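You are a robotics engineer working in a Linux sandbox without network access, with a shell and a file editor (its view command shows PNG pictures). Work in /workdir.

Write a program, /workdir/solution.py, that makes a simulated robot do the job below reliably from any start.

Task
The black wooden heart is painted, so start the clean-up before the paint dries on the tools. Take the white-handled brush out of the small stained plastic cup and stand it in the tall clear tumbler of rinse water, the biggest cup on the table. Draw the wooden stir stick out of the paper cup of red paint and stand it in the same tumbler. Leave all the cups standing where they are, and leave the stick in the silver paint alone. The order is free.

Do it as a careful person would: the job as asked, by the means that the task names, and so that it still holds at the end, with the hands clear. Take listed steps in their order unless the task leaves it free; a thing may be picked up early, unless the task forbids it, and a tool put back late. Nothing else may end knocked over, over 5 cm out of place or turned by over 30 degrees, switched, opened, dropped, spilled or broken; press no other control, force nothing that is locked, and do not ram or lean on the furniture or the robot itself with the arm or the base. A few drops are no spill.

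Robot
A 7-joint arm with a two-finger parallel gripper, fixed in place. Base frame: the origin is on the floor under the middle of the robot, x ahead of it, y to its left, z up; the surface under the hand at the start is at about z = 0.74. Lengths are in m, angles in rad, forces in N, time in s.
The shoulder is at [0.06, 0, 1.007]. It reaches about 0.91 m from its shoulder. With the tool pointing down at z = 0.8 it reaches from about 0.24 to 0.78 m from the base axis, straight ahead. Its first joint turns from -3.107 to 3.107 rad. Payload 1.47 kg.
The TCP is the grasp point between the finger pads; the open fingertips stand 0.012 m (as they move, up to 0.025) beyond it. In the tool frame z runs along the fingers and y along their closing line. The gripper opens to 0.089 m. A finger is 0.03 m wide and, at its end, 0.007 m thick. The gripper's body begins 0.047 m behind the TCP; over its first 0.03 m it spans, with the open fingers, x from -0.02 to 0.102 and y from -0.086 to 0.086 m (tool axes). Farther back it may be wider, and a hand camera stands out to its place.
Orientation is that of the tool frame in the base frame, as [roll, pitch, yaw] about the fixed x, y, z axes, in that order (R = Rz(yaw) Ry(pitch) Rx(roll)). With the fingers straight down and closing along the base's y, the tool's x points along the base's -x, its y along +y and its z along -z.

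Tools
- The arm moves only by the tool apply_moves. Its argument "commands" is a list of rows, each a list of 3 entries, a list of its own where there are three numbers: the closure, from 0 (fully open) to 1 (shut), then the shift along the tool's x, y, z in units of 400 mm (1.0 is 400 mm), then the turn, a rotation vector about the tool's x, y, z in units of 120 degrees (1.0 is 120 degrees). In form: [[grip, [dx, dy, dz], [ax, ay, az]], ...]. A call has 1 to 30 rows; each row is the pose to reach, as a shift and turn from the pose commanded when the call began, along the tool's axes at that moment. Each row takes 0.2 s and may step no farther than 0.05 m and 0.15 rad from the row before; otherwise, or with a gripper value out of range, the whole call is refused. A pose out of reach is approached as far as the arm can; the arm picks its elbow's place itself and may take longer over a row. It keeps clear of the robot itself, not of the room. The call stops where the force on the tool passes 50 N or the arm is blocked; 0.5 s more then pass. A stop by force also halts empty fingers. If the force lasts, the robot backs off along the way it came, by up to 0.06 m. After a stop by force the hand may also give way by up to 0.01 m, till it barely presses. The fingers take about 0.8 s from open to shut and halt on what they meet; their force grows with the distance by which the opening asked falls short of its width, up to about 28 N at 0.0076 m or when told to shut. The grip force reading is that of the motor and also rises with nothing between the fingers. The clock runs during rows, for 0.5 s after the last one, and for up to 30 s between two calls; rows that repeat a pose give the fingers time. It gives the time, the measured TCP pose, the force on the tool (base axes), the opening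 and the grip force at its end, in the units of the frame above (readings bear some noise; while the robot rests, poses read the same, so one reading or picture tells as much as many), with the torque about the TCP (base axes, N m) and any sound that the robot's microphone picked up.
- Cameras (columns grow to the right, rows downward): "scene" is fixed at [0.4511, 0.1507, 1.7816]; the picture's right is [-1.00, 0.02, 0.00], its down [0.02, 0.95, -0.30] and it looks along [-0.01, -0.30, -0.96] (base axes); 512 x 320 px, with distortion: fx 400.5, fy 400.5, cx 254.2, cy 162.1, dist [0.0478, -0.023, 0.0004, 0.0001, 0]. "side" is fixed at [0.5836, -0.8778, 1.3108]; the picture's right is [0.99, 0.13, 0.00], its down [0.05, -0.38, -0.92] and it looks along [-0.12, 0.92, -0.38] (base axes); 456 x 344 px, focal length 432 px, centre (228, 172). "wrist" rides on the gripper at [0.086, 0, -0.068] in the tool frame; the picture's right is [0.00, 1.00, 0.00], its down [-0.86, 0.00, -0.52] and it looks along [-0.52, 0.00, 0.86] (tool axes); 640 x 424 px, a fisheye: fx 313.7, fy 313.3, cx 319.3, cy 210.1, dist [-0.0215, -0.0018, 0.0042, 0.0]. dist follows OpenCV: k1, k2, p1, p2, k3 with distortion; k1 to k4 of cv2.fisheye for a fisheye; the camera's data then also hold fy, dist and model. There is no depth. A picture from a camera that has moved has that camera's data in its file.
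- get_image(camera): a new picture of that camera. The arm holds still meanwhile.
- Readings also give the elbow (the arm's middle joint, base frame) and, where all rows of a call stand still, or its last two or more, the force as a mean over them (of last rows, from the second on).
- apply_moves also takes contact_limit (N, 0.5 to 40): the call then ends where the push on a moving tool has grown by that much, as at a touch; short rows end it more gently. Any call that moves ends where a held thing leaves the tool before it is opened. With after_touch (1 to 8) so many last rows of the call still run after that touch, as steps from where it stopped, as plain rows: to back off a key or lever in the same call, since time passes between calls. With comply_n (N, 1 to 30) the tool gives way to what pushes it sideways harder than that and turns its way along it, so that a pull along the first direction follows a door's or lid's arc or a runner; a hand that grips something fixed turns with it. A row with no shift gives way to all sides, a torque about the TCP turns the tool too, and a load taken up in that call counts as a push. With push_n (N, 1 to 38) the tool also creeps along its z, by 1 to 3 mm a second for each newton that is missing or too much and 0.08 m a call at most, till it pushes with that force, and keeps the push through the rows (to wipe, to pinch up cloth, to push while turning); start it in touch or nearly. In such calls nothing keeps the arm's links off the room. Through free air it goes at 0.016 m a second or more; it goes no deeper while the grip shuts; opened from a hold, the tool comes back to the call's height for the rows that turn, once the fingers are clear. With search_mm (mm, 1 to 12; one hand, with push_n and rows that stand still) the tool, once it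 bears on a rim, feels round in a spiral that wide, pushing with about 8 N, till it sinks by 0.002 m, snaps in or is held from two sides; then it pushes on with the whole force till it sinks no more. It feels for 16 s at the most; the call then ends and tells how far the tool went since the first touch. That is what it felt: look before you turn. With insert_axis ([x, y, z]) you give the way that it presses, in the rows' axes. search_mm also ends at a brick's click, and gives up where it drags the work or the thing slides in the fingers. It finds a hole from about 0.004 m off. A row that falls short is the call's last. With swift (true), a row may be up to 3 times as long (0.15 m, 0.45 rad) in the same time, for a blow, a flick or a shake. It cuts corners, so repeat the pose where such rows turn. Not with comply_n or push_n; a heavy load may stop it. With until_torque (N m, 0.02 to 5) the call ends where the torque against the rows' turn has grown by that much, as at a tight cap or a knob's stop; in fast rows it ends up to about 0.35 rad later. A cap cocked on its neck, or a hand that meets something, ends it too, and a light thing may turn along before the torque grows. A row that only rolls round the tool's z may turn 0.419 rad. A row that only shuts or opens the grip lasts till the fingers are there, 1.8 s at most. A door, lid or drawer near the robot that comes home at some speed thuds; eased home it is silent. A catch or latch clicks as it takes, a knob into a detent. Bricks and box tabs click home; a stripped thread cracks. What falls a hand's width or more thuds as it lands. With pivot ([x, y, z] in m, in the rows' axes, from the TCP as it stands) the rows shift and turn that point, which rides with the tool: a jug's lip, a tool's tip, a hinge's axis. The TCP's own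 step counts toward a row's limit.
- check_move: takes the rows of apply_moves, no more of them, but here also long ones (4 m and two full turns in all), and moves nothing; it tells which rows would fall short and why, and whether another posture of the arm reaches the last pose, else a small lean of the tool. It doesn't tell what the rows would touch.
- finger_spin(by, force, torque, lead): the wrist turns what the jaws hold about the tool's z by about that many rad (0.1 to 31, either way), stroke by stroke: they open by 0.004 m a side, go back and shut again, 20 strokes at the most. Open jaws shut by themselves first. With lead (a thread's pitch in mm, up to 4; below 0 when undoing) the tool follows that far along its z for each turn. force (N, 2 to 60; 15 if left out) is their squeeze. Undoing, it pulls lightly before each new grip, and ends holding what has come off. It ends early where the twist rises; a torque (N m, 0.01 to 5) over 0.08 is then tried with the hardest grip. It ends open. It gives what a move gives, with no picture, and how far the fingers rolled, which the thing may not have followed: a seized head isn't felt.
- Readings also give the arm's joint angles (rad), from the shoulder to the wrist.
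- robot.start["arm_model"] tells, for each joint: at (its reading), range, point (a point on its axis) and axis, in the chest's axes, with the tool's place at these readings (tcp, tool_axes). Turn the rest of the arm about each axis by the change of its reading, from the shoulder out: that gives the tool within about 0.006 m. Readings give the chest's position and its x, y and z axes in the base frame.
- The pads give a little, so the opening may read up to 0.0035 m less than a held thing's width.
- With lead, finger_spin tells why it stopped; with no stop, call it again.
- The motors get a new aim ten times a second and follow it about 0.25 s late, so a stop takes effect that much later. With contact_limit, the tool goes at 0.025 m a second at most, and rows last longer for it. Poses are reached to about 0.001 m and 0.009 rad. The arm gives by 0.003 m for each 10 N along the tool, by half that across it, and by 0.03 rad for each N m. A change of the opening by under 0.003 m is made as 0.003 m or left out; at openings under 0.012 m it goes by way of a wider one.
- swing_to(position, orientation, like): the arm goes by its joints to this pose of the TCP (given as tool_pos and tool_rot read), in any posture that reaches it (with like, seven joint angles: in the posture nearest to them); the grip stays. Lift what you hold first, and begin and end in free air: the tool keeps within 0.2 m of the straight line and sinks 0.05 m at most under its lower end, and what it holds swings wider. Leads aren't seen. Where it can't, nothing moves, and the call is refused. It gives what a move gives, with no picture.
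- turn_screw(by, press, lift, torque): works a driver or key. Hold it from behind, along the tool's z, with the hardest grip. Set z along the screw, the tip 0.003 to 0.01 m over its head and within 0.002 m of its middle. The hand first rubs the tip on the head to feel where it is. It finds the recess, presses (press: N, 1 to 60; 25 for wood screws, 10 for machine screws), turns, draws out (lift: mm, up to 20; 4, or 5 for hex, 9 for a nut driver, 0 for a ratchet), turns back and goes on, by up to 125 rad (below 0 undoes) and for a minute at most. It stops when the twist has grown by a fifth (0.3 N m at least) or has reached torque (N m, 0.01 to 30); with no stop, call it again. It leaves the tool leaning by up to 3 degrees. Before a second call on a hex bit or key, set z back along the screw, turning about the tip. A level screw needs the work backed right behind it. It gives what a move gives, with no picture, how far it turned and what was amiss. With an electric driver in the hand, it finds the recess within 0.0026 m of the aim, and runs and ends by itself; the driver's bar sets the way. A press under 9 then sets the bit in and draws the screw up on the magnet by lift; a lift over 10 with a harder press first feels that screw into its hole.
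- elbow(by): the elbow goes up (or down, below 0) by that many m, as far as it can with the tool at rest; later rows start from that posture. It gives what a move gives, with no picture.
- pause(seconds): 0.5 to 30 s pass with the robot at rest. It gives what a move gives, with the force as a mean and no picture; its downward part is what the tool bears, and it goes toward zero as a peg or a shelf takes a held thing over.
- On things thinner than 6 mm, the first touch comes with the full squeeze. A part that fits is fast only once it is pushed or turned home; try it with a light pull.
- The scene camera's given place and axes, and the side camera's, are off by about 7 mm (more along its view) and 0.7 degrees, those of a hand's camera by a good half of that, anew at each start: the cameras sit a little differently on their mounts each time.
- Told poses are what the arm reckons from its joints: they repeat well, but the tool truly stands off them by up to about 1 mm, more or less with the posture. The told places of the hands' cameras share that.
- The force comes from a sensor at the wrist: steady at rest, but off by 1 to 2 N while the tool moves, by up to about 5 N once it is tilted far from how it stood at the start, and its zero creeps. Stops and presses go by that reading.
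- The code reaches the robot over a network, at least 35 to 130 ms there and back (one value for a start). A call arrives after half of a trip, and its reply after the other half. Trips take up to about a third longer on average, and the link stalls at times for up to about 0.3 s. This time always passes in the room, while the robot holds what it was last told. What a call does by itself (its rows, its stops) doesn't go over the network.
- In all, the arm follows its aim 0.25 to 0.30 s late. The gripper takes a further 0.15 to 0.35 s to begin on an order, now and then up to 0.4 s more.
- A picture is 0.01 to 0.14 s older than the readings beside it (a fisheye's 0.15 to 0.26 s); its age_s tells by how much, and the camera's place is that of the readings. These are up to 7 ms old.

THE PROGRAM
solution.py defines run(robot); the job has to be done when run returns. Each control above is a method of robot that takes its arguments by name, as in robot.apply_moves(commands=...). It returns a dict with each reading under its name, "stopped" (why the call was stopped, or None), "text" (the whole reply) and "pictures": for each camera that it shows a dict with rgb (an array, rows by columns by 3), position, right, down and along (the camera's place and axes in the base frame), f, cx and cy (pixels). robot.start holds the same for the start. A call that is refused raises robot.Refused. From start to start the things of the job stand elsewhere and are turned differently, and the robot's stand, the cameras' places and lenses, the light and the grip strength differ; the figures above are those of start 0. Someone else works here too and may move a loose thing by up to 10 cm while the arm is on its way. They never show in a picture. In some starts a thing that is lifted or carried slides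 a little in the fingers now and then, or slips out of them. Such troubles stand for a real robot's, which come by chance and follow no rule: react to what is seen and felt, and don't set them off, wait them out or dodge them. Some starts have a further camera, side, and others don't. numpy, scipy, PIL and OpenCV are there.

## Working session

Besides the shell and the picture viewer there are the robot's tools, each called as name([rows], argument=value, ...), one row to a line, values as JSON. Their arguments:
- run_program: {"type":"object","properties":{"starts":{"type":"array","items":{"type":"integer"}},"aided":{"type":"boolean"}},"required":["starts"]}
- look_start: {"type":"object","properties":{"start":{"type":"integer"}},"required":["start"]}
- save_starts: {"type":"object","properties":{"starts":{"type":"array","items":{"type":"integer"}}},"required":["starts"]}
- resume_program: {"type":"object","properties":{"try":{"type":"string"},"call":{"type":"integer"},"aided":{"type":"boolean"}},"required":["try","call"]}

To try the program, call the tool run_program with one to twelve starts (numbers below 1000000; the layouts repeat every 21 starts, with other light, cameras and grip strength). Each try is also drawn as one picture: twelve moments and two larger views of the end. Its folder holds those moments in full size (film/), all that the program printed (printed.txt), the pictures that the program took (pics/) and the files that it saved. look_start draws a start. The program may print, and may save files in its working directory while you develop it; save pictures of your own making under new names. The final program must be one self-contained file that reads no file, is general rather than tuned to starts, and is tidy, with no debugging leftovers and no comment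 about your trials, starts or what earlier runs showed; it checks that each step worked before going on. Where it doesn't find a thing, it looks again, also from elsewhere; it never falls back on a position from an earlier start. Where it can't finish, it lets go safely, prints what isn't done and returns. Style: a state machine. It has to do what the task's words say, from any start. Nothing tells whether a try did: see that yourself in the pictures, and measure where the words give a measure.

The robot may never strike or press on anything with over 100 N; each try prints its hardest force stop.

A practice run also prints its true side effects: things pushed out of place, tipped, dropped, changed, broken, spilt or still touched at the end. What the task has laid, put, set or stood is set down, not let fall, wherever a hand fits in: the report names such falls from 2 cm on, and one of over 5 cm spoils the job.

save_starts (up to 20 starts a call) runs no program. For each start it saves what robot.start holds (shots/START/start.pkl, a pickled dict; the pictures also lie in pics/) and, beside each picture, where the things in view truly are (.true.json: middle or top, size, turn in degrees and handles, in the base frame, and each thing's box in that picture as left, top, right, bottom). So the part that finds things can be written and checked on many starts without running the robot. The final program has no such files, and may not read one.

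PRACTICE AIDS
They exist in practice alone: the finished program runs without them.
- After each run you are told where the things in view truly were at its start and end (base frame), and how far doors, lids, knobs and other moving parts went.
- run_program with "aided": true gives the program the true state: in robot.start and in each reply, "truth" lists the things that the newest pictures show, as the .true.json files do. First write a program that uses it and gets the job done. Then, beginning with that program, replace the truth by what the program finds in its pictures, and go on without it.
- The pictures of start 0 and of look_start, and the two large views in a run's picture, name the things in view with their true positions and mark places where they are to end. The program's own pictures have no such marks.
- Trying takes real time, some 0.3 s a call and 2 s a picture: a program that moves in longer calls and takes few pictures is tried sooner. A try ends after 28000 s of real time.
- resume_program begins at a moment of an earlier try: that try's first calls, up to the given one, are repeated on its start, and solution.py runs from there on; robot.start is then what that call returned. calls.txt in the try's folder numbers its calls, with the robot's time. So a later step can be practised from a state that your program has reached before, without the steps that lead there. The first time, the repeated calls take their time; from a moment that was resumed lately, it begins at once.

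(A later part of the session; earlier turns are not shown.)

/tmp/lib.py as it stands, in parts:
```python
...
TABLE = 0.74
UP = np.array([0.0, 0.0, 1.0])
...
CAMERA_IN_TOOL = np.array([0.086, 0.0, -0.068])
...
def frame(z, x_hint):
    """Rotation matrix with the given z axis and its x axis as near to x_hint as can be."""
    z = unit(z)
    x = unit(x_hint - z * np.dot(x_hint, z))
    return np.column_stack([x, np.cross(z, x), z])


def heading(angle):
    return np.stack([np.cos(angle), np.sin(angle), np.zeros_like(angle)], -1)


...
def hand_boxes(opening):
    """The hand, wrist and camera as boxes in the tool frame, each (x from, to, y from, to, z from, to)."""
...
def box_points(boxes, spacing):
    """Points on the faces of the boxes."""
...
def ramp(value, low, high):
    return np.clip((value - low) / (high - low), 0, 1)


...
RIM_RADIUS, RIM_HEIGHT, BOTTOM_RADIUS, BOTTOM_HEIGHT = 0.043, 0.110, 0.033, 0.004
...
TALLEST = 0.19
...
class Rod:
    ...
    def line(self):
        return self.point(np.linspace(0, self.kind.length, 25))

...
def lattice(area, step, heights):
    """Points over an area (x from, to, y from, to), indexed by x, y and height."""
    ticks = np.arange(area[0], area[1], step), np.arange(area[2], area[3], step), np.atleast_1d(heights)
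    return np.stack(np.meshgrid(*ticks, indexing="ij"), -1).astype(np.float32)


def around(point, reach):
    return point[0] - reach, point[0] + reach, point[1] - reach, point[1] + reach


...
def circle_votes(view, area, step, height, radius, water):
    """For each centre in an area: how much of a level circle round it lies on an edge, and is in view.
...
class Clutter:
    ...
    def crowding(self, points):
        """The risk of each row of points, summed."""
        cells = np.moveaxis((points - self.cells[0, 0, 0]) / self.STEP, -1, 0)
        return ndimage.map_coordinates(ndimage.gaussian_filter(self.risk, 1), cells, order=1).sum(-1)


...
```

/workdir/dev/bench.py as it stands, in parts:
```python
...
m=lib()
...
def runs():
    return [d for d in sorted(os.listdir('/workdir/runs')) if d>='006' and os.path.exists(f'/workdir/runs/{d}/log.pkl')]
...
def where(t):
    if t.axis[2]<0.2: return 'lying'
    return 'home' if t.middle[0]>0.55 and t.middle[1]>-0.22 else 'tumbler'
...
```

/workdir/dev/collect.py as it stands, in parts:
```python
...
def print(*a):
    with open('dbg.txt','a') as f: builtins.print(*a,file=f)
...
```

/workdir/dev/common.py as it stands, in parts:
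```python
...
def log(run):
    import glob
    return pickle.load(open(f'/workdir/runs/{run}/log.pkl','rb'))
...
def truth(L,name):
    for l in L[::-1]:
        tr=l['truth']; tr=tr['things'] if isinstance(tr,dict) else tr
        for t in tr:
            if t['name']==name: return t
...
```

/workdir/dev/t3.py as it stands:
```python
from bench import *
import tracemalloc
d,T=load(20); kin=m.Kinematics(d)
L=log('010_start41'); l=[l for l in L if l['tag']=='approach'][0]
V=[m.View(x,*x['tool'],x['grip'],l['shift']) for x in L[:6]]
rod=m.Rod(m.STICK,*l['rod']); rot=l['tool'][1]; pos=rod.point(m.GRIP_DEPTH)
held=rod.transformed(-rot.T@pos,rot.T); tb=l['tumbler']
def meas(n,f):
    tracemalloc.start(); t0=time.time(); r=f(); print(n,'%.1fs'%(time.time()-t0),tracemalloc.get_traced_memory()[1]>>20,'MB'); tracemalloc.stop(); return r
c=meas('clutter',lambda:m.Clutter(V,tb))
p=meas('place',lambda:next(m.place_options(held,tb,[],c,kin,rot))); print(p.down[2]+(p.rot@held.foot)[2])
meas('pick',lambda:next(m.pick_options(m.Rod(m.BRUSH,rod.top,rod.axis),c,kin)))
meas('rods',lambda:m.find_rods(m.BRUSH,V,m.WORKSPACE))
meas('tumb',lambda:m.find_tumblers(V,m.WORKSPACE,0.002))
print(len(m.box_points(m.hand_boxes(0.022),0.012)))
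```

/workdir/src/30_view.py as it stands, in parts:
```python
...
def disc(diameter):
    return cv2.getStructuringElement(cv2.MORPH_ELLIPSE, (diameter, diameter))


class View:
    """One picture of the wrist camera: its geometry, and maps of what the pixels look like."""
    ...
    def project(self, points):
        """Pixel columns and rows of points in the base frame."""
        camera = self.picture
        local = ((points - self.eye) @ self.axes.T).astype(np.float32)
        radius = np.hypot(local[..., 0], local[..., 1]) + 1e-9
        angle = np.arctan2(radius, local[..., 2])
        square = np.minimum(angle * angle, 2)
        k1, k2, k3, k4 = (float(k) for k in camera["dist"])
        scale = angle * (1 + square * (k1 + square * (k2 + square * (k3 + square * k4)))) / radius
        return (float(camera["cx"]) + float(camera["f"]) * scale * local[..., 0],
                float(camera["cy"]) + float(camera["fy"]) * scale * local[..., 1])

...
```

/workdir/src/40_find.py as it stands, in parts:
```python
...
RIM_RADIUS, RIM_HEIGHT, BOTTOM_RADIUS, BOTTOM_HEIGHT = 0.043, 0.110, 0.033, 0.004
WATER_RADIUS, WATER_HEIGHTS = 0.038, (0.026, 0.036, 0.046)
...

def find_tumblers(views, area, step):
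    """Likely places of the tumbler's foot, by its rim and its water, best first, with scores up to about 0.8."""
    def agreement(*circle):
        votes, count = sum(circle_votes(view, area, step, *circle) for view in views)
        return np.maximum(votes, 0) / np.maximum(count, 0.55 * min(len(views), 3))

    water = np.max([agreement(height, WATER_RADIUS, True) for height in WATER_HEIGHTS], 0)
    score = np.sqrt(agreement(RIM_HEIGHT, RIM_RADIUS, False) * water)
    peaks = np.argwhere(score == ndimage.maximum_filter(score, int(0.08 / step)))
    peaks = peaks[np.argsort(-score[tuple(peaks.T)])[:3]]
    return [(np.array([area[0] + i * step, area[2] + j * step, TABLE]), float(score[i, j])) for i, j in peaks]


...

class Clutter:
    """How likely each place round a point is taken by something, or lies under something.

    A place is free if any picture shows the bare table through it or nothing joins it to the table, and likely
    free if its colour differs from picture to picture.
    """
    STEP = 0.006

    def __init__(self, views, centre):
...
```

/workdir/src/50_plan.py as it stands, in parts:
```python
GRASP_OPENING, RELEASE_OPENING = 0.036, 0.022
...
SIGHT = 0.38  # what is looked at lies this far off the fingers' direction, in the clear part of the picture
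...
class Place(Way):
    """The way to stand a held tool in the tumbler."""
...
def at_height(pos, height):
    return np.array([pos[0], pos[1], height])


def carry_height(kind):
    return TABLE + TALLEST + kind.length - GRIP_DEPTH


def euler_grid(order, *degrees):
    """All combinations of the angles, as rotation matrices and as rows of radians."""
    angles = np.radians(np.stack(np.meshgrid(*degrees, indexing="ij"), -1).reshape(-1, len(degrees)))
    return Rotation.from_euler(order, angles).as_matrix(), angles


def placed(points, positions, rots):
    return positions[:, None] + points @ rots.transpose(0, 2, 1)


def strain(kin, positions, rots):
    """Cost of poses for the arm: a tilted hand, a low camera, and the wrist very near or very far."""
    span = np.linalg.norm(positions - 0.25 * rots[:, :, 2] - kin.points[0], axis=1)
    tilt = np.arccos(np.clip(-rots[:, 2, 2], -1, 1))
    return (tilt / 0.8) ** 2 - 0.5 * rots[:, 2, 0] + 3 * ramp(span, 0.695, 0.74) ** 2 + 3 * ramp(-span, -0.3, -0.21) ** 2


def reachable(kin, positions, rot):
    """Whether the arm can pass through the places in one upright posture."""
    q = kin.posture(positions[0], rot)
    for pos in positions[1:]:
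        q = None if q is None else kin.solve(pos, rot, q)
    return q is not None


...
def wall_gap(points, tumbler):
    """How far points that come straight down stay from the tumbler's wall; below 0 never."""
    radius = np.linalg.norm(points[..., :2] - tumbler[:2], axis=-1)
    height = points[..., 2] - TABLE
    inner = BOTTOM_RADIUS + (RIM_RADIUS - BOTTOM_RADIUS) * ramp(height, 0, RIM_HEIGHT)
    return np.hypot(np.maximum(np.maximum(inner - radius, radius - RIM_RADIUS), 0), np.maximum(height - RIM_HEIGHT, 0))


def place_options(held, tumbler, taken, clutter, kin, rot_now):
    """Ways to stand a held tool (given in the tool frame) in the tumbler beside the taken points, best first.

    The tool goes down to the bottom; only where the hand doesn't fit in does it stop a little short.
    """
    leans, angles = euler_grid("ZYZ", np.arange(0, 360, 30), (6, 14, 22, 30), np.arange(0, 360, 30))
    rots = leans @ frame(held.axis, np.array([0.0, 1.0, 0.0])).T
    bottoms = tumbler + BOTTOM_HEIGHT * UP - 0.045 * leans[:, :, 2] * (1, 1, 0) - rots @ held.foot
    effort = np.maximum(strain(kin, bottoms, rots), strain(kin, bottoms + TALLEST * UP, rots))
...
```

```bash
cd /workdir; cat dev/bench.py; echo ----; cat dev/e.py; ls; ls runs 2>/dev/null | head -80
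```

```text
from common import *
import itertools, time, sys
m=lib()
NM={m.STICK:'red stir stick',m.BRUSH:'art brush'}
def trod(L,k,V):
    t=truth(L,NM[k])
    if t is None: return None
    a=np.radians(t['tilt']); az=np.radians(np.arange(0,360,3.0))
    U=m.heading(az)*np.sin(a)+m.UP*np.cos(a); c=np.array(t['centre'])
    O=m.lattice((-.004,.005,-.004,.005),0.004,[-0.004,0]).reshape(-1,3)
    U2=np.repeat(U,len(O),0); C=c+np.tile(O,(len(U),1))
    u=U2[np.argmax(m.rod_score(k,V,C+U2*k.length/2,U2))]
    return m.Rod(k,c+u*k.length/2,u)
def runs():
    return [d for d in sorted(os.listdir('/workdir/runs')) if d>='006' and os.path.exists(f'/workdir/runs/{d}/log.pkl')]
def cases(d):
        L=log(d)
        if not L: return
        V=[m.View(l,*l['tool'],l['grip']) for l in L[:4]]
        sh=L[-1].get('shift'); sh=m.find_mount_shift(V) if sh is None else sh
        if sh is None: sh=np.zeros(3)
        V=[m.View(l,*l['tool'],l['grip'],sh) for l in L]
        i=0
        for tag,g in itertools.groupby([l['tag'] for l in L]):
            n=len(list(g)); I=list(range(i,i+n)); i+=n; l=L[I[0]]
            if tag in('survey','first','second'):
                if l.get('held') is not None or n<4: continue
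                for k in NM:
                    for nn in ([4] if n<7 else [4,n]):
                        W=[V[j] for j in I[:nn]]
                        yield I[0],'survey%d'%nn,k,W,trod(L[:I[nn-1]+1],k,W)
            elif tag in('locate','confirm','red stir stick','art brush','stir stick','brush') and 2<=n<=3:
                nm=l['kind'] if tag in('locate','confirm') else tag
                k=m.STICK if 'stick' in nm else m.BRUSH; W=[V[j] for j in I]
                yield I[0],'close%d'%n,k,W,trod(L[:I[-1]+1],k,W)
def where(t):
    if t.axis[2]<0.2: return 'lying'
    return 'home' if t.middle[0]>0.55 and t.middle[1]>-0.22 else 'tumbler'
def draw(v,rods):
    im=v.picture['rgb'].copy()
    for r,c in rods:
        if r is None: continue
        for k,(x,y) in enumerate(zip(*v.project(r.point(np.array([-0.005,r.kind.length+0.005]))))): cv2.circle(im,(int(x),int(y)),4-2*k,c,1)
    return im
def one(d):
    out=[]
    for i,typ,k,V,t in cases(d):
        if t is None: continue
        close=typ.startswith('close')
        if close and max(m.rod_evidence(k,v,t.top[None],t.axis[None])[3][0] for v in V)<0.5: continue
        r=m.refine_rod(t,V); t0=time.time()
        R=m.find_rods(k,V,m.around(t.middle+0.01,0.16) if close else m.WORKSPACE); dt=time.time()-t0
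        ok=[np.linalg.norm(x.top-t.top)<0.015 and x.axis@t.axis>0.9 for x in R]
        hit=next((x for x,o in zip(R,ok) if o),None); far=[x for x in R if np.linalg.norm(x.middle-t.middle)>0.04]
        flag='' if ok and ok[0] else 'MISS' if hit is None else 'SECOND'
        out.append(('%s %d %s %s %s true %.2f hit %.2f false %.2f %s err %s %.1fs %s'%(d,i,typ,k.name,where(t),r.score,hit.score if hit else 0,far[0].score if far else 0,
            far[0].middle.round(2) if far else '',(1000*(hit.top-t.top)).round() if hit else '',dt,flag),(typ[:5],k.name,where(t)),r.score,hit.score if hit else 0,far[0].score if far else 0,flag))
    return out
if __name__=='__main__':
    from multiprocessing import Pool
    cv2.setNumThreads(1)
    sel=[a for a in sys.argv[1:] if a[0]!='-']
    with Pool(2) as p: O=sum(p.map(one,[d for d in runs() if not sel or any(d.startswith(s) for s in sel)],1),[])
    open('/tmp/bench.txt','w').write('\n'.join(o[0] for o in O))
    for o in O:
        if o[5] or '-a' in sys.argv: print(o[0])
    for key in sorted({o[1] for o in O}):
        A=np.array([o[2:5] for o in O if o[1]==key]); print(key,len(A),'true min/med %.2f %.2f'%(A[:,0].min(),np.median(A[:,0])),'hit min/med %.2f %.2f'%(A[:,1].min(),np.median(A[:,1])),'false med/max %.2f %.2f'%(np.median(A[:,2]),A[:,2].max()),'bad',sum(bool(o[5]) for o in O if o[1]==key))
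----
from f import *
import sys, itertools
from collections import Counter
H=m.box_points(m.hand_boxes(0.036),0.006); kin=m.Kinematics(load(0)[0])
def one(run):
    L=log(run); out=[]; V=[]; prev=None
    for i,l in enumerate(L):
        if l['tag'] in('survey','first') and prev!=l['tag']: V=[]
        prev=l['tag']
        if l['tag'] in('survey','first','locate','confirm'): V.append(m.View(l,*l['tool'],l['grip'],L[-1]['shift'] if L[-1]['shift'] is not None else np.zeros(3)))
        if l['tag']=='approach' and L[i-1]['tag']=='locate':
            k=m.BRUSH if l['kind']=='brush' else m.STICK; rod=m.Rod(k,*l['rod'])
            R=m.Clutter(V,rod.top); R.clear(rod.line(), 0.012 + 0.025 * rod.axis[2], min(rod.top[2] - 0.04, 0.74 + 0.065)); R.fill([l['tumbler']],0.053,0.86)
            P=list(itertools.islice(m.pick_options(rod,R,kin),2)); G=[]
            for p in P:
                hand=H@p.rot.T
                g=gaps(np.vstack([hand+x for x in (p.ready,p.grasp,p.drawn,(p.drawn+p.lifted)/2)]),L[:i+1]); G.append(sorted(g.items(),key=lambda x:x[1][0])[0])
            p=P[0]
            out.append((k.name[:5],int(G[0][1][0]*1000),G[0][0][:7],round(p.grasp[0],2),str(p.rot[:,2].round(1)),str(p.rot[:,0].round(1)),round(np.degrees(np.arccos(-p.rot[:,2]@rod.axis))),'2nd',int(G[1][1][0]*1000),run))
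    return out
if __name__=='__main__':
    from multiprocessing import Pool
    R=[d for d in sorted(os.listdir('/workdir/runs')) if d>=(sys.argv[1] if sys.argv[1:] else '007') and os.path.exists(f'/workdir/runs/{d}/log.pkl')]
    with Pool(2) as p: O=sum(p.map(one,R,1),[])
    for k in ('brush','stir '):
        A=sorted(o for o in O if o[0]==k)
        for o in A[:8]: print(*o)
        print(k,'gaps',[o[1] for o in A],'second',[o[8] for o in A],'slants',Counter(o[6] for o in A))
dev
pics
runs
shots
solution.py
src
start0
v
003_start0
004_start0
004_start2
005_start1
005_start10
005_start17
005_start19
005_start3
005_start4
005_start5
005_start6
005_start7
005_start8
006_start11
006_start14
006_start16
006_start17
006_start2
006_start20
006_start4
006_start9
007_start2
007_start4
008_start17
008_start2
008_start4
009_start21
009_start22
009_start24
009_start26
009_start28
009_start31
009_start35
009_start38
010_start17
010_start4
010_start40
010_start41
010_start43
010_start45
011_start41
011_start44
011_start46
011_start47
011_start48
011_start49
011_start50
011_start51
```

```bash
cd /workdir; python3 - <<'E'
s=open('src/50_plan.py').read()
i=s.index('def place_options')
new='''def fit_cost(hand, lines, width, tumbler, taken):
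    """Cost of rows of the hand's and the held tool's points, by the room from the wall and from taken points."""
    hand_gap, rod_gap = wall_gap(hand, tumbler).min(1), wall_gap(lines, tumbler).min(1) - width / 2
    cost = 3 * ramp(-hand_gap, -0.016, 0) ** 2 + 3 * ramp(-rod_gap, -0.018, 0) ** 2
    for point in taken:
        nearest = np.linalg.norm(lines[..., :2] - point[:2], axis=-1).min(1)
        cost += 12 / len(taken) * ramp(-nearest, -0.02, -0.005)
    return np.where((hand_gap < 0.006) | (rod_gap < 0.003), np.inf, cost)


def place_options(held, tumbler, taken, clutter, kin, rot_now):
    """Ways to stand a held tool (given in the tool frame) in the tumbler beside the taken points, best first.

    The tool goes down to the bottom; only where the hand doesn't fit in does it stop a little short.
    """
    leans, angles = euler_grid("ZYZ", np.arange(0, 360, 30), (6, 14, 22, 30), np.arange(0, 360, 30))
    rots = leans @ frame(held.axis, np.array([0.0, 1.0, 0.0])).T
    bottoms = tumbler + BOTTOM_HEIGHT * UP - 0.045 * leans[:, :, 2] * (1, 1, 0) - rots @ held.foot
    hand = box_points(hand_boxes(RELEASE_OPENING), 0.012)
    points, lines = placed(hand, bottoms, rots), placed(held.line(), bottoms, rots)
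    effort = np.maximum(strain(kin, bottoms, rots), strain(kin, bottoms + TALLEST * UP, rots))
    effort += (angles[:, 1] / 0.55) ** 2 + 0.15 * (3 - (rots * rot_now).sum((1, 2))) + 0.03 * clutter.crowding(points)
    lowest, front = points[..., 2].min(1), points[:, hand[:, 2] > -0.101]
    offsets = np.vstack([np.zeros(3), 0.008 * heading(np.arange(6) * np.pi / 3), 0.016 * heading(np.arange(12) * np.pi / 6)])
    for short in (0, 0.008, 0.016, 0.03):
        shifts = offsets + short * UP
        costs = effort + [fit_cost(front + shift, lines + shift, held.kind.width, tumbler, taken) for shift in shifts]
        usable = np.flatnonzero(np.isfinite(costs.min(0)) & (lowest + short > TABLE + 0.01))
        for k in sorted(usable, key=costs.min(0).__getitem__)[:80]:
            rot, down = rots[k], bottoms[k] + shifts[costs[:, k].argmin()]
            hover = at_height(down, carry_height(held.kind))
            eye, ray = hover + rot @ CAMERA_IN_TOOL, rot @ (-np.sin(SIGHT), 0, np.cos(SIGHT))
            aim = eye + ray * (TABLE + RIM_HEIGHT / 2 - eye[2]) / ray[2]
            check = hover + (tumbler - aim) * (1, 1, 0)
            if ray[2] < -0.5 and reachable(kin, [check, hover, down], rot):
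                entry = down + (RIM_HEIGHT + 0.015 - short) * UP
                yield Place(rot, check, hover, entry, down if short else down - 0.008 * UP)
'''
open('src/50_plan.py','w').write(s[:i]+new)
E
cd dev; python3 t3.py
```

```text
clutter 0.4s 139 MB
place 1.1s 96 MB
0.752
pick 0.2s 177 MB
rods 6.0s 368 MB
tumb 1.5s 31 MB
2560
```

```bash
cd /workdir; python3 - <<'E'
s=open('src/30_view.py').read()
s=s.replace("local = ((points - self.eye) @ self.axes.T).astype(np.float32)","local = (np.float32(points) - np.float32(self.eye)) @ np.float32(self.axes.T)")
open('src/30_view.py','w').write(s)
E
cd dev; python3 t3.py; cat > t5.py <<'E'
from bench import *
rows=[]
for d in runs():
    if d<'007': continue
    for l in log(d):
        if l['tag'] in('carry','lower') and l.get('tumbler') is not None:
            v=m.View(l,*l['tool'],l['grip'],l['shift'] if l.get('shift') is not None else np.zeros(3)); t=truth([l],'rinse cup')
            if not t: continue
            c=m.at_height(t['centre'],m.TABLE)
            area=m.around(c,0.17); G=m.lattice(area,0.001,m.TABLE)[:,:,0]; dist=np.linalg.norm(G-c,axis=-1)
            vo,co=m.circle_votes(v,area,0.001,m.RIM_HEIGHT,m.RIM_RADIUS,False); rim=np.maximum(vo,0)/np.maximum(co,0.4)
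            W=[m.circle_votes(v,area,0.001,h,m.WATER_RADIUS,True) for h in m.WATER_HEIGHTS]; w=np.max([np.maximum(a,0)/np.maximum(b,0.55) for a,b in W],0)
            wd=cv2.dilate(w,m.disc(9))
            out=[]
            for S in (rim,np.sqrt(rim*w),np.sqrt(rim*wd),rim*(0.6+0.8*wd)):
                k=np.unravel_index(np.argmax(np.where(dist<0.012,S,0)),S.shape)
                out.append('%.2f/%.2f %s'%(S[k],S[dist>0.018].max(),((G[k]-c)[:2]*1000).round().astype(int)))
            print(d,l['tag'],l['kind'][:5],'z%.2f'%l['tool'][0][2],'known',((l['tumbler']-c)[:2]*1000).round().astype(int),' | '.join(out))
E
python3 t5.py
```

```text
clutter 0.3s 139 MB
place 1.0s 96 MB
0.752
pick 0.2s 177 MB
rods 5.5s 328 MB
tumb 1.5s 28 MB
2560
007_start2 carry stir  z1.03 known [2 1] 0.57/0.47 [-2  1] | 0.55/0.28 [-2  1] | 0.55/0.28 [-2  1] | 0.59/0.29 [-2  1]
007_start2 lower stir  z0.97 known [-2  1] 0.71/0.48 [2 0] | 0.81/0.22 [-1 -1] | 0.82/0.23 [2 0] | 0.96/0.29 [2 0]
007_start2 lower stir  z0.84 known [-2  1] 0.65/0.58 [1 1] | 0.50/0.28 [0 0] | 0.52/0.35 [2 1] | 0.61/0.35 [1 1]
008_start17 carry stir  z1.03 known [4 7] 0.50/0.53 [ 0 -2] | 0.56/0.20 [ 0 -1] | 0.56/0.21 [ 0 -2] | 0.55/0.33 [ 0 -2]
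008_start17 carry brush z1.08 known [ 0 -1] 0.39/0.51 [-2 -4] | 0.43/0.24 [-2 -4] | 0.44/0.26 [-2 -4] | 0.38/0.32 [-2 -4]
008_start17 lower brush z1.02 known [-2 -4] 0.62/0.44 [1 1] | 0.74/0.24 [ 1 -2] | 0.75/0.26 [1 1] | 0.82/0.27 [1 1]
008_start17 lower brush z0.89 known [-2 -4] 0.69/0.38 [-1  1] | 0.65/0.27 [ 1 -1] | 0.74/0.28 [-1  1] | 0.85/0.26 [-1  1]
008_start2 carry stir  z1.03 known [0 1] 0.70/0.46 [5 0] | 0.71/0.29 [0 0] | 0.71/0.30 [ 0 -1] | 0.82/0.27 [ 0 -1]
008_start2 lower stir  z0.97 known [0 0] 0.72/0.55 [-1 -1] | 0.79/0.24 [ 0 -1] | 0.79/0.25 [-1 -1] | 0.93/0.37 [-1 -1]
008_start2 lower stir  z0.84 known [0 0] 0.73/0.56 [-1  0] | 0.59/0.27 [1 0] | 0.60/0.30 [-1  0] | 0.73/0.35 [-1  0]
008_start2 carry brush z1.08 known [0 0] 0.64/0.84 [ 0 -1] | 0.74/0.29 [-1 -1] | 0.77/0.32 [ 0 -1] | 0.85/0.50 [ 0 -1]
008_start2 lower brush z1.02 known [-1 -1] 0.77/0.86 [2 0] | 0.71/0.35 [2 0] | 0.72/0.39 [2 0] | 0.87/0.52 [2 0]
008_start2 lower brush z0.89 known [-1 -1] 0.73/0.51 [2 3] | 0.71/0.38 [1 3] | 0.72/0.40 [2 3] | 0.85/0.35 [2 3]
008_start4 carry stir  z1.03 known [1 3] 0.62/0.40 [-2  1] | 0.45/0.20 [5 2] | 0.49/0.26 [2 3] | 0.54/0.25 [2 3]
008_start4 lower stir  z0.97 known [5 2] 0.68/0.43 [ 2 -1] | 0.57/0.24 [0 0] | 0.59/0.24 [ 2 -1] | 0.69/0.26 [ 2 -1]
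008_start4 lower stir  z0.84 known [5 2] 0.67/0.52 [3 1] | 0.54/0.28 [5 1] | 0.56/0.32 [3 1] | 0.65/0.34 [3 1]
008_start4 carry brush z1.08 known [2 1] 0.66/0.57 [ 0 -1] | 0.73/0.27 [-1 -1] | 0.76/0.32 [ 0 -1] | 0.86/0.34 [ 0 -1]
008_start4 lower brush z1.02 known [-1 -1] 0.77/0.53 [ 1 -2] | 0.77/0.30 [ 1 -1] | 0.81/0.35 [ 1 -2] | 0.98/0.35 [ 1 -2]
008_start4 lower brush z0.89 known [-1 -1] 0.75/0.54 [1 1] | 0.59/0.32 [1 1] | 0.59/0.36 [1 1] | 0.73/0.32 [1 1]
010_start17 carry stir  z1.03 known [2 7] 0.55/0.50 [-1 -2] | 0.55/0.19 [ 0 -2] | 0.55/0.20 [-2  2] | 0.57/0.32 [-1 -2]
010_start17 lower stir  z0.97 known [ 0 -2] 0.66/0.44 [ 0 -1] | 0.76/0.19 [ 0 -1] | 0.76/0.22 [ 0 -1] | 0.86/0.27 [ 0 -1]
010_start17 lower stir  z0.85 known [ 0 -2] 0.64/0.44 [-1  0] | 0.63/0.28 [ 0 -1] | 0.65/0.36 [-1  0] | 0.72/0.30 [-1  0]
010_start17 carry brush z1.08 known [0 2] 0.62/0.35 [-1  2] | 0.75/0.28 [-1  2] | 0.75/0.31 [-1  2] | 0.83/0.27 [-1  2]
010_start17 lower brush z1.02 known [-1  2] 0.68/0.34 [1 1] | 0.77/0.33 [0 1] | 0.79/0.35 [1 1] | 0.90/0.27 [1 1]
010_start17 lower brush z0.90 known [-1  2] 0.74/0.45 [0 1] | 0.81/0.30 [0 1] | 0.81/0.31 [0 1] | 0.97/0.30 [0 1]
010_start4 carry stir  z1.03 known [1 2] 0.58/0.43 [-1  1] | 0.36/0.20 [8 1] | 0.44/0.25 [5 2] | 0.47/0.26 [4 2]
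010_start4 lower stir  z0.97 known [8 1] 0.63/0.50 [-1  0] | 0.55/0.24 [0 1] | 0.57/0.25 [-1  0] | 0.64/0.30 [-1  0]
010_start4 lower stir  z0.84 known [8 1] 0.51/0.56 [4 4] | 0.38/0.33 [7 0] | 0.44/0.35 [4 3] | 0.45/0.35 [4 4]
010_start4 carry brush z1.08 known [2 1] 0.69/0.54 [0 0] | 0.73/0.30 [ 0 -1] | 0.77/0.35 [0 0] | 0.88/0.33 [0 0]
010_start4 lower brush z1.01 known [ 0 -1] 0.67/0.53 [0 1] | 0.72/0.28 [0 0] | 0.75/0.33 [0 1] | 0.85/0.33 [0 1]
010_start4 lower brush z0.89 known [ 0 -1] 0.79/0.58 [1 0] | 0.64/0.35 [ 0 -1] | 0.66/0.37 [1 0] | 0.82/0.35 [1 0]
010_start40 carry stir  z1.03 known [-1  3] 0.52/0.28 [-2 -2] | 0.62/0.26 [-2 -3] | 0.63/0.27 [-2 -2] | 0.63/0.19 [-2 -2]
010_start40 lower stir  z0.97 known [-2 -3] 0.62/0.39 [-1  0] | 0.76/0.24 [-1 -1] | 0.77/0.25 [-1  0] | 0.84/0.25 [-1  0]
010_start40 lower stir  z0.85 known [-2 -3] 0.60/0.53 [2 2] | 0.57/0.24 [2 2] | 0.65/0.26 [2 2] | 0.70/0.36 [2 2]
010_start40 carry brush z1.08 known [0 1] 0.60/0.49 [-3  0] | 0.72/0.42 [-3 -1] | 0.73/0.46 [-3  0] | 0.78/0.45 [-3  0]
010_start40 lower brush z1.02 known [-3 -1] 0.69/0.45 [0 0] | 0.79/0.40 [0 0] | 0.79/0.42 [0 0] | 0.91/0.41 [0 0]
010_start40 lower brush z0.90 known [-3 -1] 0.72/0.49 [2 1] | 0.80/0.46 [2 1] | 0.82/0.48 [2 1] | 0.97/0.46 [2 1]
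010_start41 carry brush z1.08 known [0 1] 0.45/0.55 [1 1] | 0.45/0.33 [1 1] | 0.45/0.34 [1 1] | 0.43/0.33 [1 1]
010_start41 lower brush z1.02 known [1 1] 0.63/0.75 [0 3] | 0.77/0.20 [0 3] | 0.77/0.22 [0 3] | 0.86/0.45 [0 3]
010_start41 lower brush z0.89 known [1 1] 0.77/0.51 [ 1 -1] | 0.69/0.42 [0 1] | 0.76/0.45 [ 1 -1] | 0.92/0.44 [ 1 -1]
010_start43 carry stir  z1.03 known [3 1] 0.56/0.61 [-1  0] | 0.64/0.26 [-1  1] | 0.64/0.27 [-1  0] | 0.66/0.37 [-1  0]
010_start43 lower stir  z0.97 known [-1  1] 0.63/0.62 [ 1 -1] | 0.73/0.27 [1 1] | 0.76/0.28 [ 1 -1] | 0.84/0.42 [ 1 -1]
010_start43 lower stir  z0.84 known [-1  1] 0.53/0.50 [-1  1] | 0.57/0.34 [0 0] | 0.58/0.35 [-1  1] | 0.58/0.39 [-1  1]
010_start43 carry brush z1.08 known [1 1] 0.61/0.94 [0 4] | 0.72/0.30 [1 2] | 0.73/0.31 [0 4] | 0.80/0.56 [0 4]
010_start43 lower brush z1.02 known [1 2] 0.60/0.76 [1 3] | 0.71/0.34 [1 2] | 0.73/0.37 [1 3] | 0.79/0.46 [1 3]
010_start43 lower brush z0.89 known [1 2] 0.79/0.54 [2 1] | 0.78/0.41 [1 1] | 0.80/0.45 [2 1] | 0.98/0.41 [2 1]
010_start45 carry stir  z1.03 known [3 0] 0.56/0.62 [1 2] | 0.62/0.25 [1 2] | 0.62/0.27 [1 2] | 0.64/0.41 [1 2]
010_start45 lower stir  z0.97 known [1 2] 0.59/0.60 [ 1 -1] | 0.72/0.28 [1 0] | 0.74/0.30 [ 1 -1] | 0.79/0.40 [ 1 -1]
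010_start45 lower stir  z0.85 known [1 2] 0.59/0.47 [2 0] | 0.61/0.30 [0 0] | 0.62/0.31 [2 0] | 0.66/0.35 [2 0]
010_start45 carry brush z1.08 known [1 2] 0.67/0.86 [0 0] | 0.77/0.32 [0 0] | 0.77/0.36 [0 0] | 0.88/0.52 [0 0]
010_start45 lower brush z1.02 known [0 0] 0.68/0.90 [3 3] | 0.76/0.29 [3 2] | 0.77/0.31 [3 3] | 0.89/0.54 [3 3]
010_start45 lower brush z0.89 known [0 0] 0.73/0.50 [3 1] | 0.80/0.33 [2 1] | 0.80/0.34 [3 1] | 0.96/0.35 [3 1]
011_start44 carry stir  z1.03 known [ 0 -1] 0.69/0.48 [-1 -1] | 0.71/0.27 [-1  0] | 0.71/0.29 [-1 -1] | 0.82/0.29 [-1 -1]
011_start44 lower stir  z0.97 known [-1  0] 0.71/0.59 [1 1] | 0.78/0.21 [-1  0] | 0.78/0.23 [1 1] | 0.92/0.39 [1 1]
011_start44 lower stir  z0.84 known [-1  0] 0.75/0.57 [0 1] | 0.60/0.26 [1 1] | 0.60/0.31 [0 1] | 0.74/0.35 [0 1]
011_start44 carry brush z1.08 known [-1  1] 0.40/0.44 [ 1 -1] | 0.43/0.29 [1 1] | 0.45/0.31 [ 1 -1] | 0.41/0.33 [ 1 -1]
011_start44 lower brush z1.01 known [1 1] 0.56/0.63 [1 3] | 0.59/0.33 [1 3] | 0.60/0.33 [1 3] | 0.62/0.38 [1 3]
011_start44 lower brush z0.90 known [1 1] 0.69/0.55 [-1 -1] | 0.60/0.28 [1 1] | 0.70/0.31 [-1 -1] | 0.81/0.34 [-1 -1]
011_start46 carry stir  z1.03 known [2 2] 0.62/0.41 [-2  1] | 0.35/0.26 [8 2] | 0.42/0.29 [4 3] | 0.47/0.25 [3 3]
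011_start46 carry stir  z1.03 known [2 2] 0.63/0.46 [1 1] | 0.36/0.25 [10  1] | 0.43/0.28 [6 1] | 0.47/0.27 [6 2]
011_start46 lower stir  z0.97 known [10  1] 0.61/0.43 [0 0] | 0.50/0.20 [1 1] | 0.51/0.21 [0 0] | 0.57/0.26 [0 0]
011_start46 lower stir  z0.84 known [10  1] 0.65/0.50 [5 2] | 0.46/0.33 [8 1] | 0.49/0.36 [5 2] | 0.58/0.32 [5 2]
011_start46 carry brush z1.08 known [3 2] 0.50/0.47 [-1 -4] | 0.37/0.25 [ 0 -3] | 0.41/0.27 [-1 -4] | 0.43/0.28 [-1 -4]
011_start46 lower brush z1.02 known [ 0 -3] 0.75/0.65 [2 2] | 0.62/0.24 [1 1] | 0.63/0.24 [2 2] | 0.77/0.39 [2 2]
011_start46 lower brush z0.89 known [ 0 -3] 0.76/0.49 [ 1 -1] | 0.55/0.34 [ 2 -2] | 0.56/0.34 [ 1 -1] | 0.71/0.36 [ 1 -1]
011_start49 carry stir  z1.03 known [0 1] 0.56/0.56 [-2  2] | 0.66/0.28 [-2  1] | 0.67/0.28 [-2  2] | 0.69/0.36 [-2  2]
011_start49 lower stir  z0.97 known [-2  1] 0.60/0.82 [-1 -1] | 0.72/0.30 [ 0 -1] | 0.72/0.31 [-1 -1] | 0.77/0.49 [-1 -1]
011_start49 lower stir  z0.85 known [-2  1] 0.62/0.45 [2 1] | 0.63/0.35 [0 0] | 0.66/0.35 [2 1] | 0.72/0.34 [2 1]
011_start49 carry brush z1.08 known [0 0] 0.25/0.51 [ 1 -5] | 0.37/0.36 [-6 -6] | 0.38/0.40 [-8 -7] | 0.26/0.38 [ 0 -5]
011_start49 lower brush z1.02 known [-6 -6] 0.55/0.58 [1 2] | 0.67/0.41 [2 1] | 0.71/0.42 [1 2] | 0.73/0.41 [1 2]
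011_start49 lower brush z0.89 known [-6 -6] 0.70/0.58 [ 1 -1] | 0.63/0.32 [2 0] | 0.68/0.36 [ 1 -1] | 0.79/0.36 [ 1 -1]
011_start51 carry stir  z1.03 known [2 1] 0.60/0.51 [0 1] | 0.66/0.39 [0 1] | 0.66/0.40 [0 1] | 0.71/0.31 [0 1]
011_start51 lower stir  z0.97 known [0 1] 0.63/0.54 [1 2] | 0.76/0.34 [0 2] | 0.77/0.34 [1 2] | 0.85/0.32 [1 2]
011_start51 lower stir  z0.84 known [0 1] 0.61/0.45 [2 3] | 0.63/0.26 [1 1] | 0.65/0.29 [2 3] | 0.70/0.30 [2 3]
011_start51 carry brush z1.08 known [4 1] 0.43/0.58 [ 0 -3] | 0.45/0.45 [ 2 -1] | 0.45/0.45 [ 5 -3] | 0.42/0.39 [ 0 -3]
011_start51 lower brush z1.02 known [ 2 -1] 0.67/0.59 [0 2] | 0.75/0.35 [0 2] | 0.77/0.38 [0 2] | 0.87/0.36 [0 2]
011_start51 lower brush z0.90 known [ 2 -1] 0.66/0.66 [2 0] | 0.62/0.35 [1 2] | 0.66/0.39 [2 0] | 0.74/0.41 [2 0]
```

```bash
cd /workdir; python3 - <<'E'
s=open('src/40_find.py').read()
i=s.index('def find_tumblers'); j=s.index('class Clutter')
new='''def tumbler_scores(views, area, step):
    """For each place in an area: how well the views show the tumbler's rim and water there, up to about 0.8."""
    def agreement(*circle):
        votes, count = sum(circle_votes(view, area, step, *circle) for view in views)
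        return np.maximum(votes, 0) / np.maximum(count, 0.55 * min(len(views), 3))

    water = np.max([agreement(height, WATER_RADIUS, True) for height in WATER_HEIGHTS], 0)
    return np.sqrt(agreement(RIM_HEIGHT, RIM_RADIUS, False) * cv2.dilate(water, disc(1 + 2 * round(0.004 / step))))


def find_tumblers(views, area):
    """Likely places of the tumbler's foot in a wide area, best first, with their scores."""
    places, scores = lattice(area, 0.002, TABLE)[:, :, 0], tumbler_scores(views, area, 0.002)
    peaks = scores == ndimage.maximum_filter(scores, 40)
    return sorted(zip(places[peaks].astype(float), scores[peaks]), key=lambda found: -found[1])[:3]


def follow_tumbler(views, tumbler):
    """The tumbler's shift from its known place, which is favoured, and the score there."""
    area = around(tumbler, 0.17)
    shifts, scores = (lattice(area, 0.001, TABLE) - tumbler).reshape(-1, 3), tumbler_scores(views, area, 0.001).ravel()
    best = np.argmax(scores * np.where(np.linalg.norm(shifts, axis=1) < 0.009, 1.2, 1))
    return shifts[best], scores[best]


'''
open('src/40_find.py','w').write(s[:i]+new+s[j:])
E
cd dev; cat > t6.py <<'E'
from bench import *
def one(d):
    L=log(d); out=[]
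    if len(L)<4: return out
    sh=L[-1].get('shift'); sh=np.zeros(3) if sh is None else sh
    i=0
    for tag,g in itertools.groupby([l['tag'] for l in L]):
        n=len(list(g)); I=list(range(i,i+n)); i+=n
        if tag in('survey','first') and n>=4 or tag=='confirm' and n==3:
            I=I[:4]
            V=[m.View(L[j],*L[j]['tool'],L[j]['grip'],sh) for j in I]; t=truth(L[:I[-1]+1],'rinse cup'); c=m.at_height(t['centre'],m.TABLE)
            if tag=='confirm':
                s,sc=m.follow_tumbler(V,c+(0.03,0.02,0)); out.append('%s confirm %.2f %s'%(d,sc,((s+(0.03,0.02,0))[:2]*1000).round()))
            else:
                R=m.find_tumblers(V,m.WORKSPACE); out.append('%s %s %s %s %s'%(d,tag,c[:2].round(2),np.round([r[1] for r in R],2),((R[0][0]-c)[:2]*1000).round()))
    return out
if __name__=='__main__':
    from multiprocessing import Pool
    with Pool(2) as p: print('\n'.join(sorted(sum(p.map(one,runs(),1),[]),key=lambda s:'confirm' in s)))
E
python3 t6.py
```

```text
006_start11 survey [ 0.28 -0.04] [0.45 0.22 0.21] [ 1. -4.]
006_start14 survey [ 0.43 -0.07] [0.49 0.25 0.25] [-3.  0.]
006_start16 survey [ 0.32 -0.15] [0.46 0.24 0.23] [5. 7.]
006_start17 survey [ 0.41 -0.62] [0.47 0.22 0.2 ] [2. 5.]
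006_start2 survey [ 0.29 -0.14] [0.42 0.28 0.27] [4. 1.]
006_start20 survey [ 0.3  -0.01] [0.45 0.22 0.22] [0. 1.]
006_start4 survey [ 0.23 -0.06] [0.29 0.24 0.22] [3. 9.]
006_start9 survey [ 0.27 -0.06] [0.42 0.24 0.23] [0. 3.]
007_start2 survey [ 0.29 -0.14] [0.55 0.3  0.25] [4. 1.]
007_start2 survey [ 0.29 -0.14] [0.52 0.3  0.26] [4. 1.]
007_start4 survey [ 0.23 -0.06] [0.37 0.26 0.21] [7. 5.]
008_start17 survey [ 0.41 -0.62] [0.59 0.21 0.21] [2. 7.]
008_start17 survey [ 0.41 -0.62] [0.55 0.21 0.2 ] [2. 9.]
008_start17 survey [ 0.41 -0.62] [0.5  0.23 0.21] [4. 7.]
008_start17 survey [ 0.41 -0.62] [0.45 0.24 0.22] [2. 7.]
008_start2 survey [ 0.29 -0.14] [0.67 0.27 0.26] [2. 3.]
008_start4 survey [ 0.23 -0.06] [0.38 0.25 0.2 ] [7. 5.]
008_start4 survey [ 0.23 -0.06] [0.36 0.24 0.21] [7. 5.]
008_start4 survey [ 0.23 -0.06] [0.38 0.24 0.21] [7. 5.]
008_start4 survey [ 0.23 -0.06] [0.39 0.26 0.2 ] [7. 5.]
008_start4 survey [ 0.23 -0.06] [0.38 0.25 0.2 ] [7. 5.]
008_start4 survey [ 0.23 -0.06] [0.38 0.25 0.21] [7. 5.]
009_start21 first [ 0.35 -0.11] [0.61 0.23 0.19] [2. 3.]
009_start22 first [ 0.31 -0.18] [0.63 0.23 0.23] [-1. -1.]
009_start24 first [ 0.32 -0.12] [0.61 0.24 0.2 ] [ 3. -0.]
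009_start26 first [ 0.38 -0.24] [0.55 0.26 0.24] [3. 1.]
009_start28 first [ 0.37 -0.07] [0.49 0.27 0.24] [ 0. -1.]
009_start31 first [ 0.48 -0.07] [0.49 0.27 0.25] [2. 0.]
009_start35 first [ 0.43 -0.07] [0.49 0.24 0.23] [3. 0.]
009_start38 first [ 0.41 -0.62] [0.51 0.24 0.23] [2. 5.]
010_start17 survey [ 0.41 -0.62] [0.59 0.22 0.21] [4. 7.]
010_start4 survey [ 0.23 -0.06] [0.37 0.24 0.2 ] [7. 3.]
010_start40 survey [ 0.42 -0.54] [0.58 0.24 0.24] [-1.  3.]
010_start41 survey [ 0.3  -0.01] [0.51 0.25 0.25] [0. 1.]
010_start43 survey [ 0.31 -0.18] [0.58 0.22 0.21] [3. 1.]
010_start45 survey [ 0.32 -0.12] [0.59 0.24 0.22] [ 3. -0.]
011_start44 survey [ 0.29 -0.14] [0.67 0.24 0.24] [-0. -1.]
011_start46 survey [ 0.23 -0.06] [0.36 0.25 0.21] [7. 3.]
011_start46 survey [ 0.23 -0.06] [0.24 0.22 0.21] [493. -19.]
011_start49 survey [ 0.37 -0.07] [0.53 0.25 0.22] [0. 1.]
011_start51 survey [ 0.27 -0.06] [0.59 0.26 0.22] [4. 1.]
011_start51 survey [ 0.27 -0.06] [0.56 0.26 0.23] [4. 1.]
008_start17 confirm 0.71 [-0.  2.]
008_start2 confirm 0.74 [-0. -1.]
008_start2 confirm 0.71 [-0. -1.]
008_start4 confirm 0.50 [ 2. -0.]
008_start4 confirm 0.49 [ 2. -0.]
008_start4 confirm 0.48 [2. 1.]
008_start4 confirm 0.46 [ 3. -0.]
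010_start17 confirm 0.71 [-0.  2.]
010_start17 confirm 0.71 [-1.  2.]
010_start4 confirm 0.70 [2. 1.]
010_start4 confirm 0.67 [3. 1.]
010_start40 confirm 0.71 [-0.  1.]
010_start40 confirm 0.67 [-0.  0.]
010_start41 confirm 0.70 [-1.  2.]
010_start43 confirm 0.73 [1. 1.]
010_start43 confirm 0.65 [1. 2.]
010_start45 confirm 0.73 [1. 1.]
010_start45 confirm 0.67 [-0.  1.]
011_start44 confirm 0.75 [-1.  1.]
011_start44 confirm 0.74 [-1.  1.]
011_start46 confirm 0.66 [3. 2.]
011_start46 confirm 0.67 [2. 1.]
011_start49 confirm 0.75 [0. 1.]
011_start49 confirm 0.69 [0. 1.]
011_start51 confirm 0.75 [1. 2.]
011_start51 confirm 0.70 [1. 1.]
```

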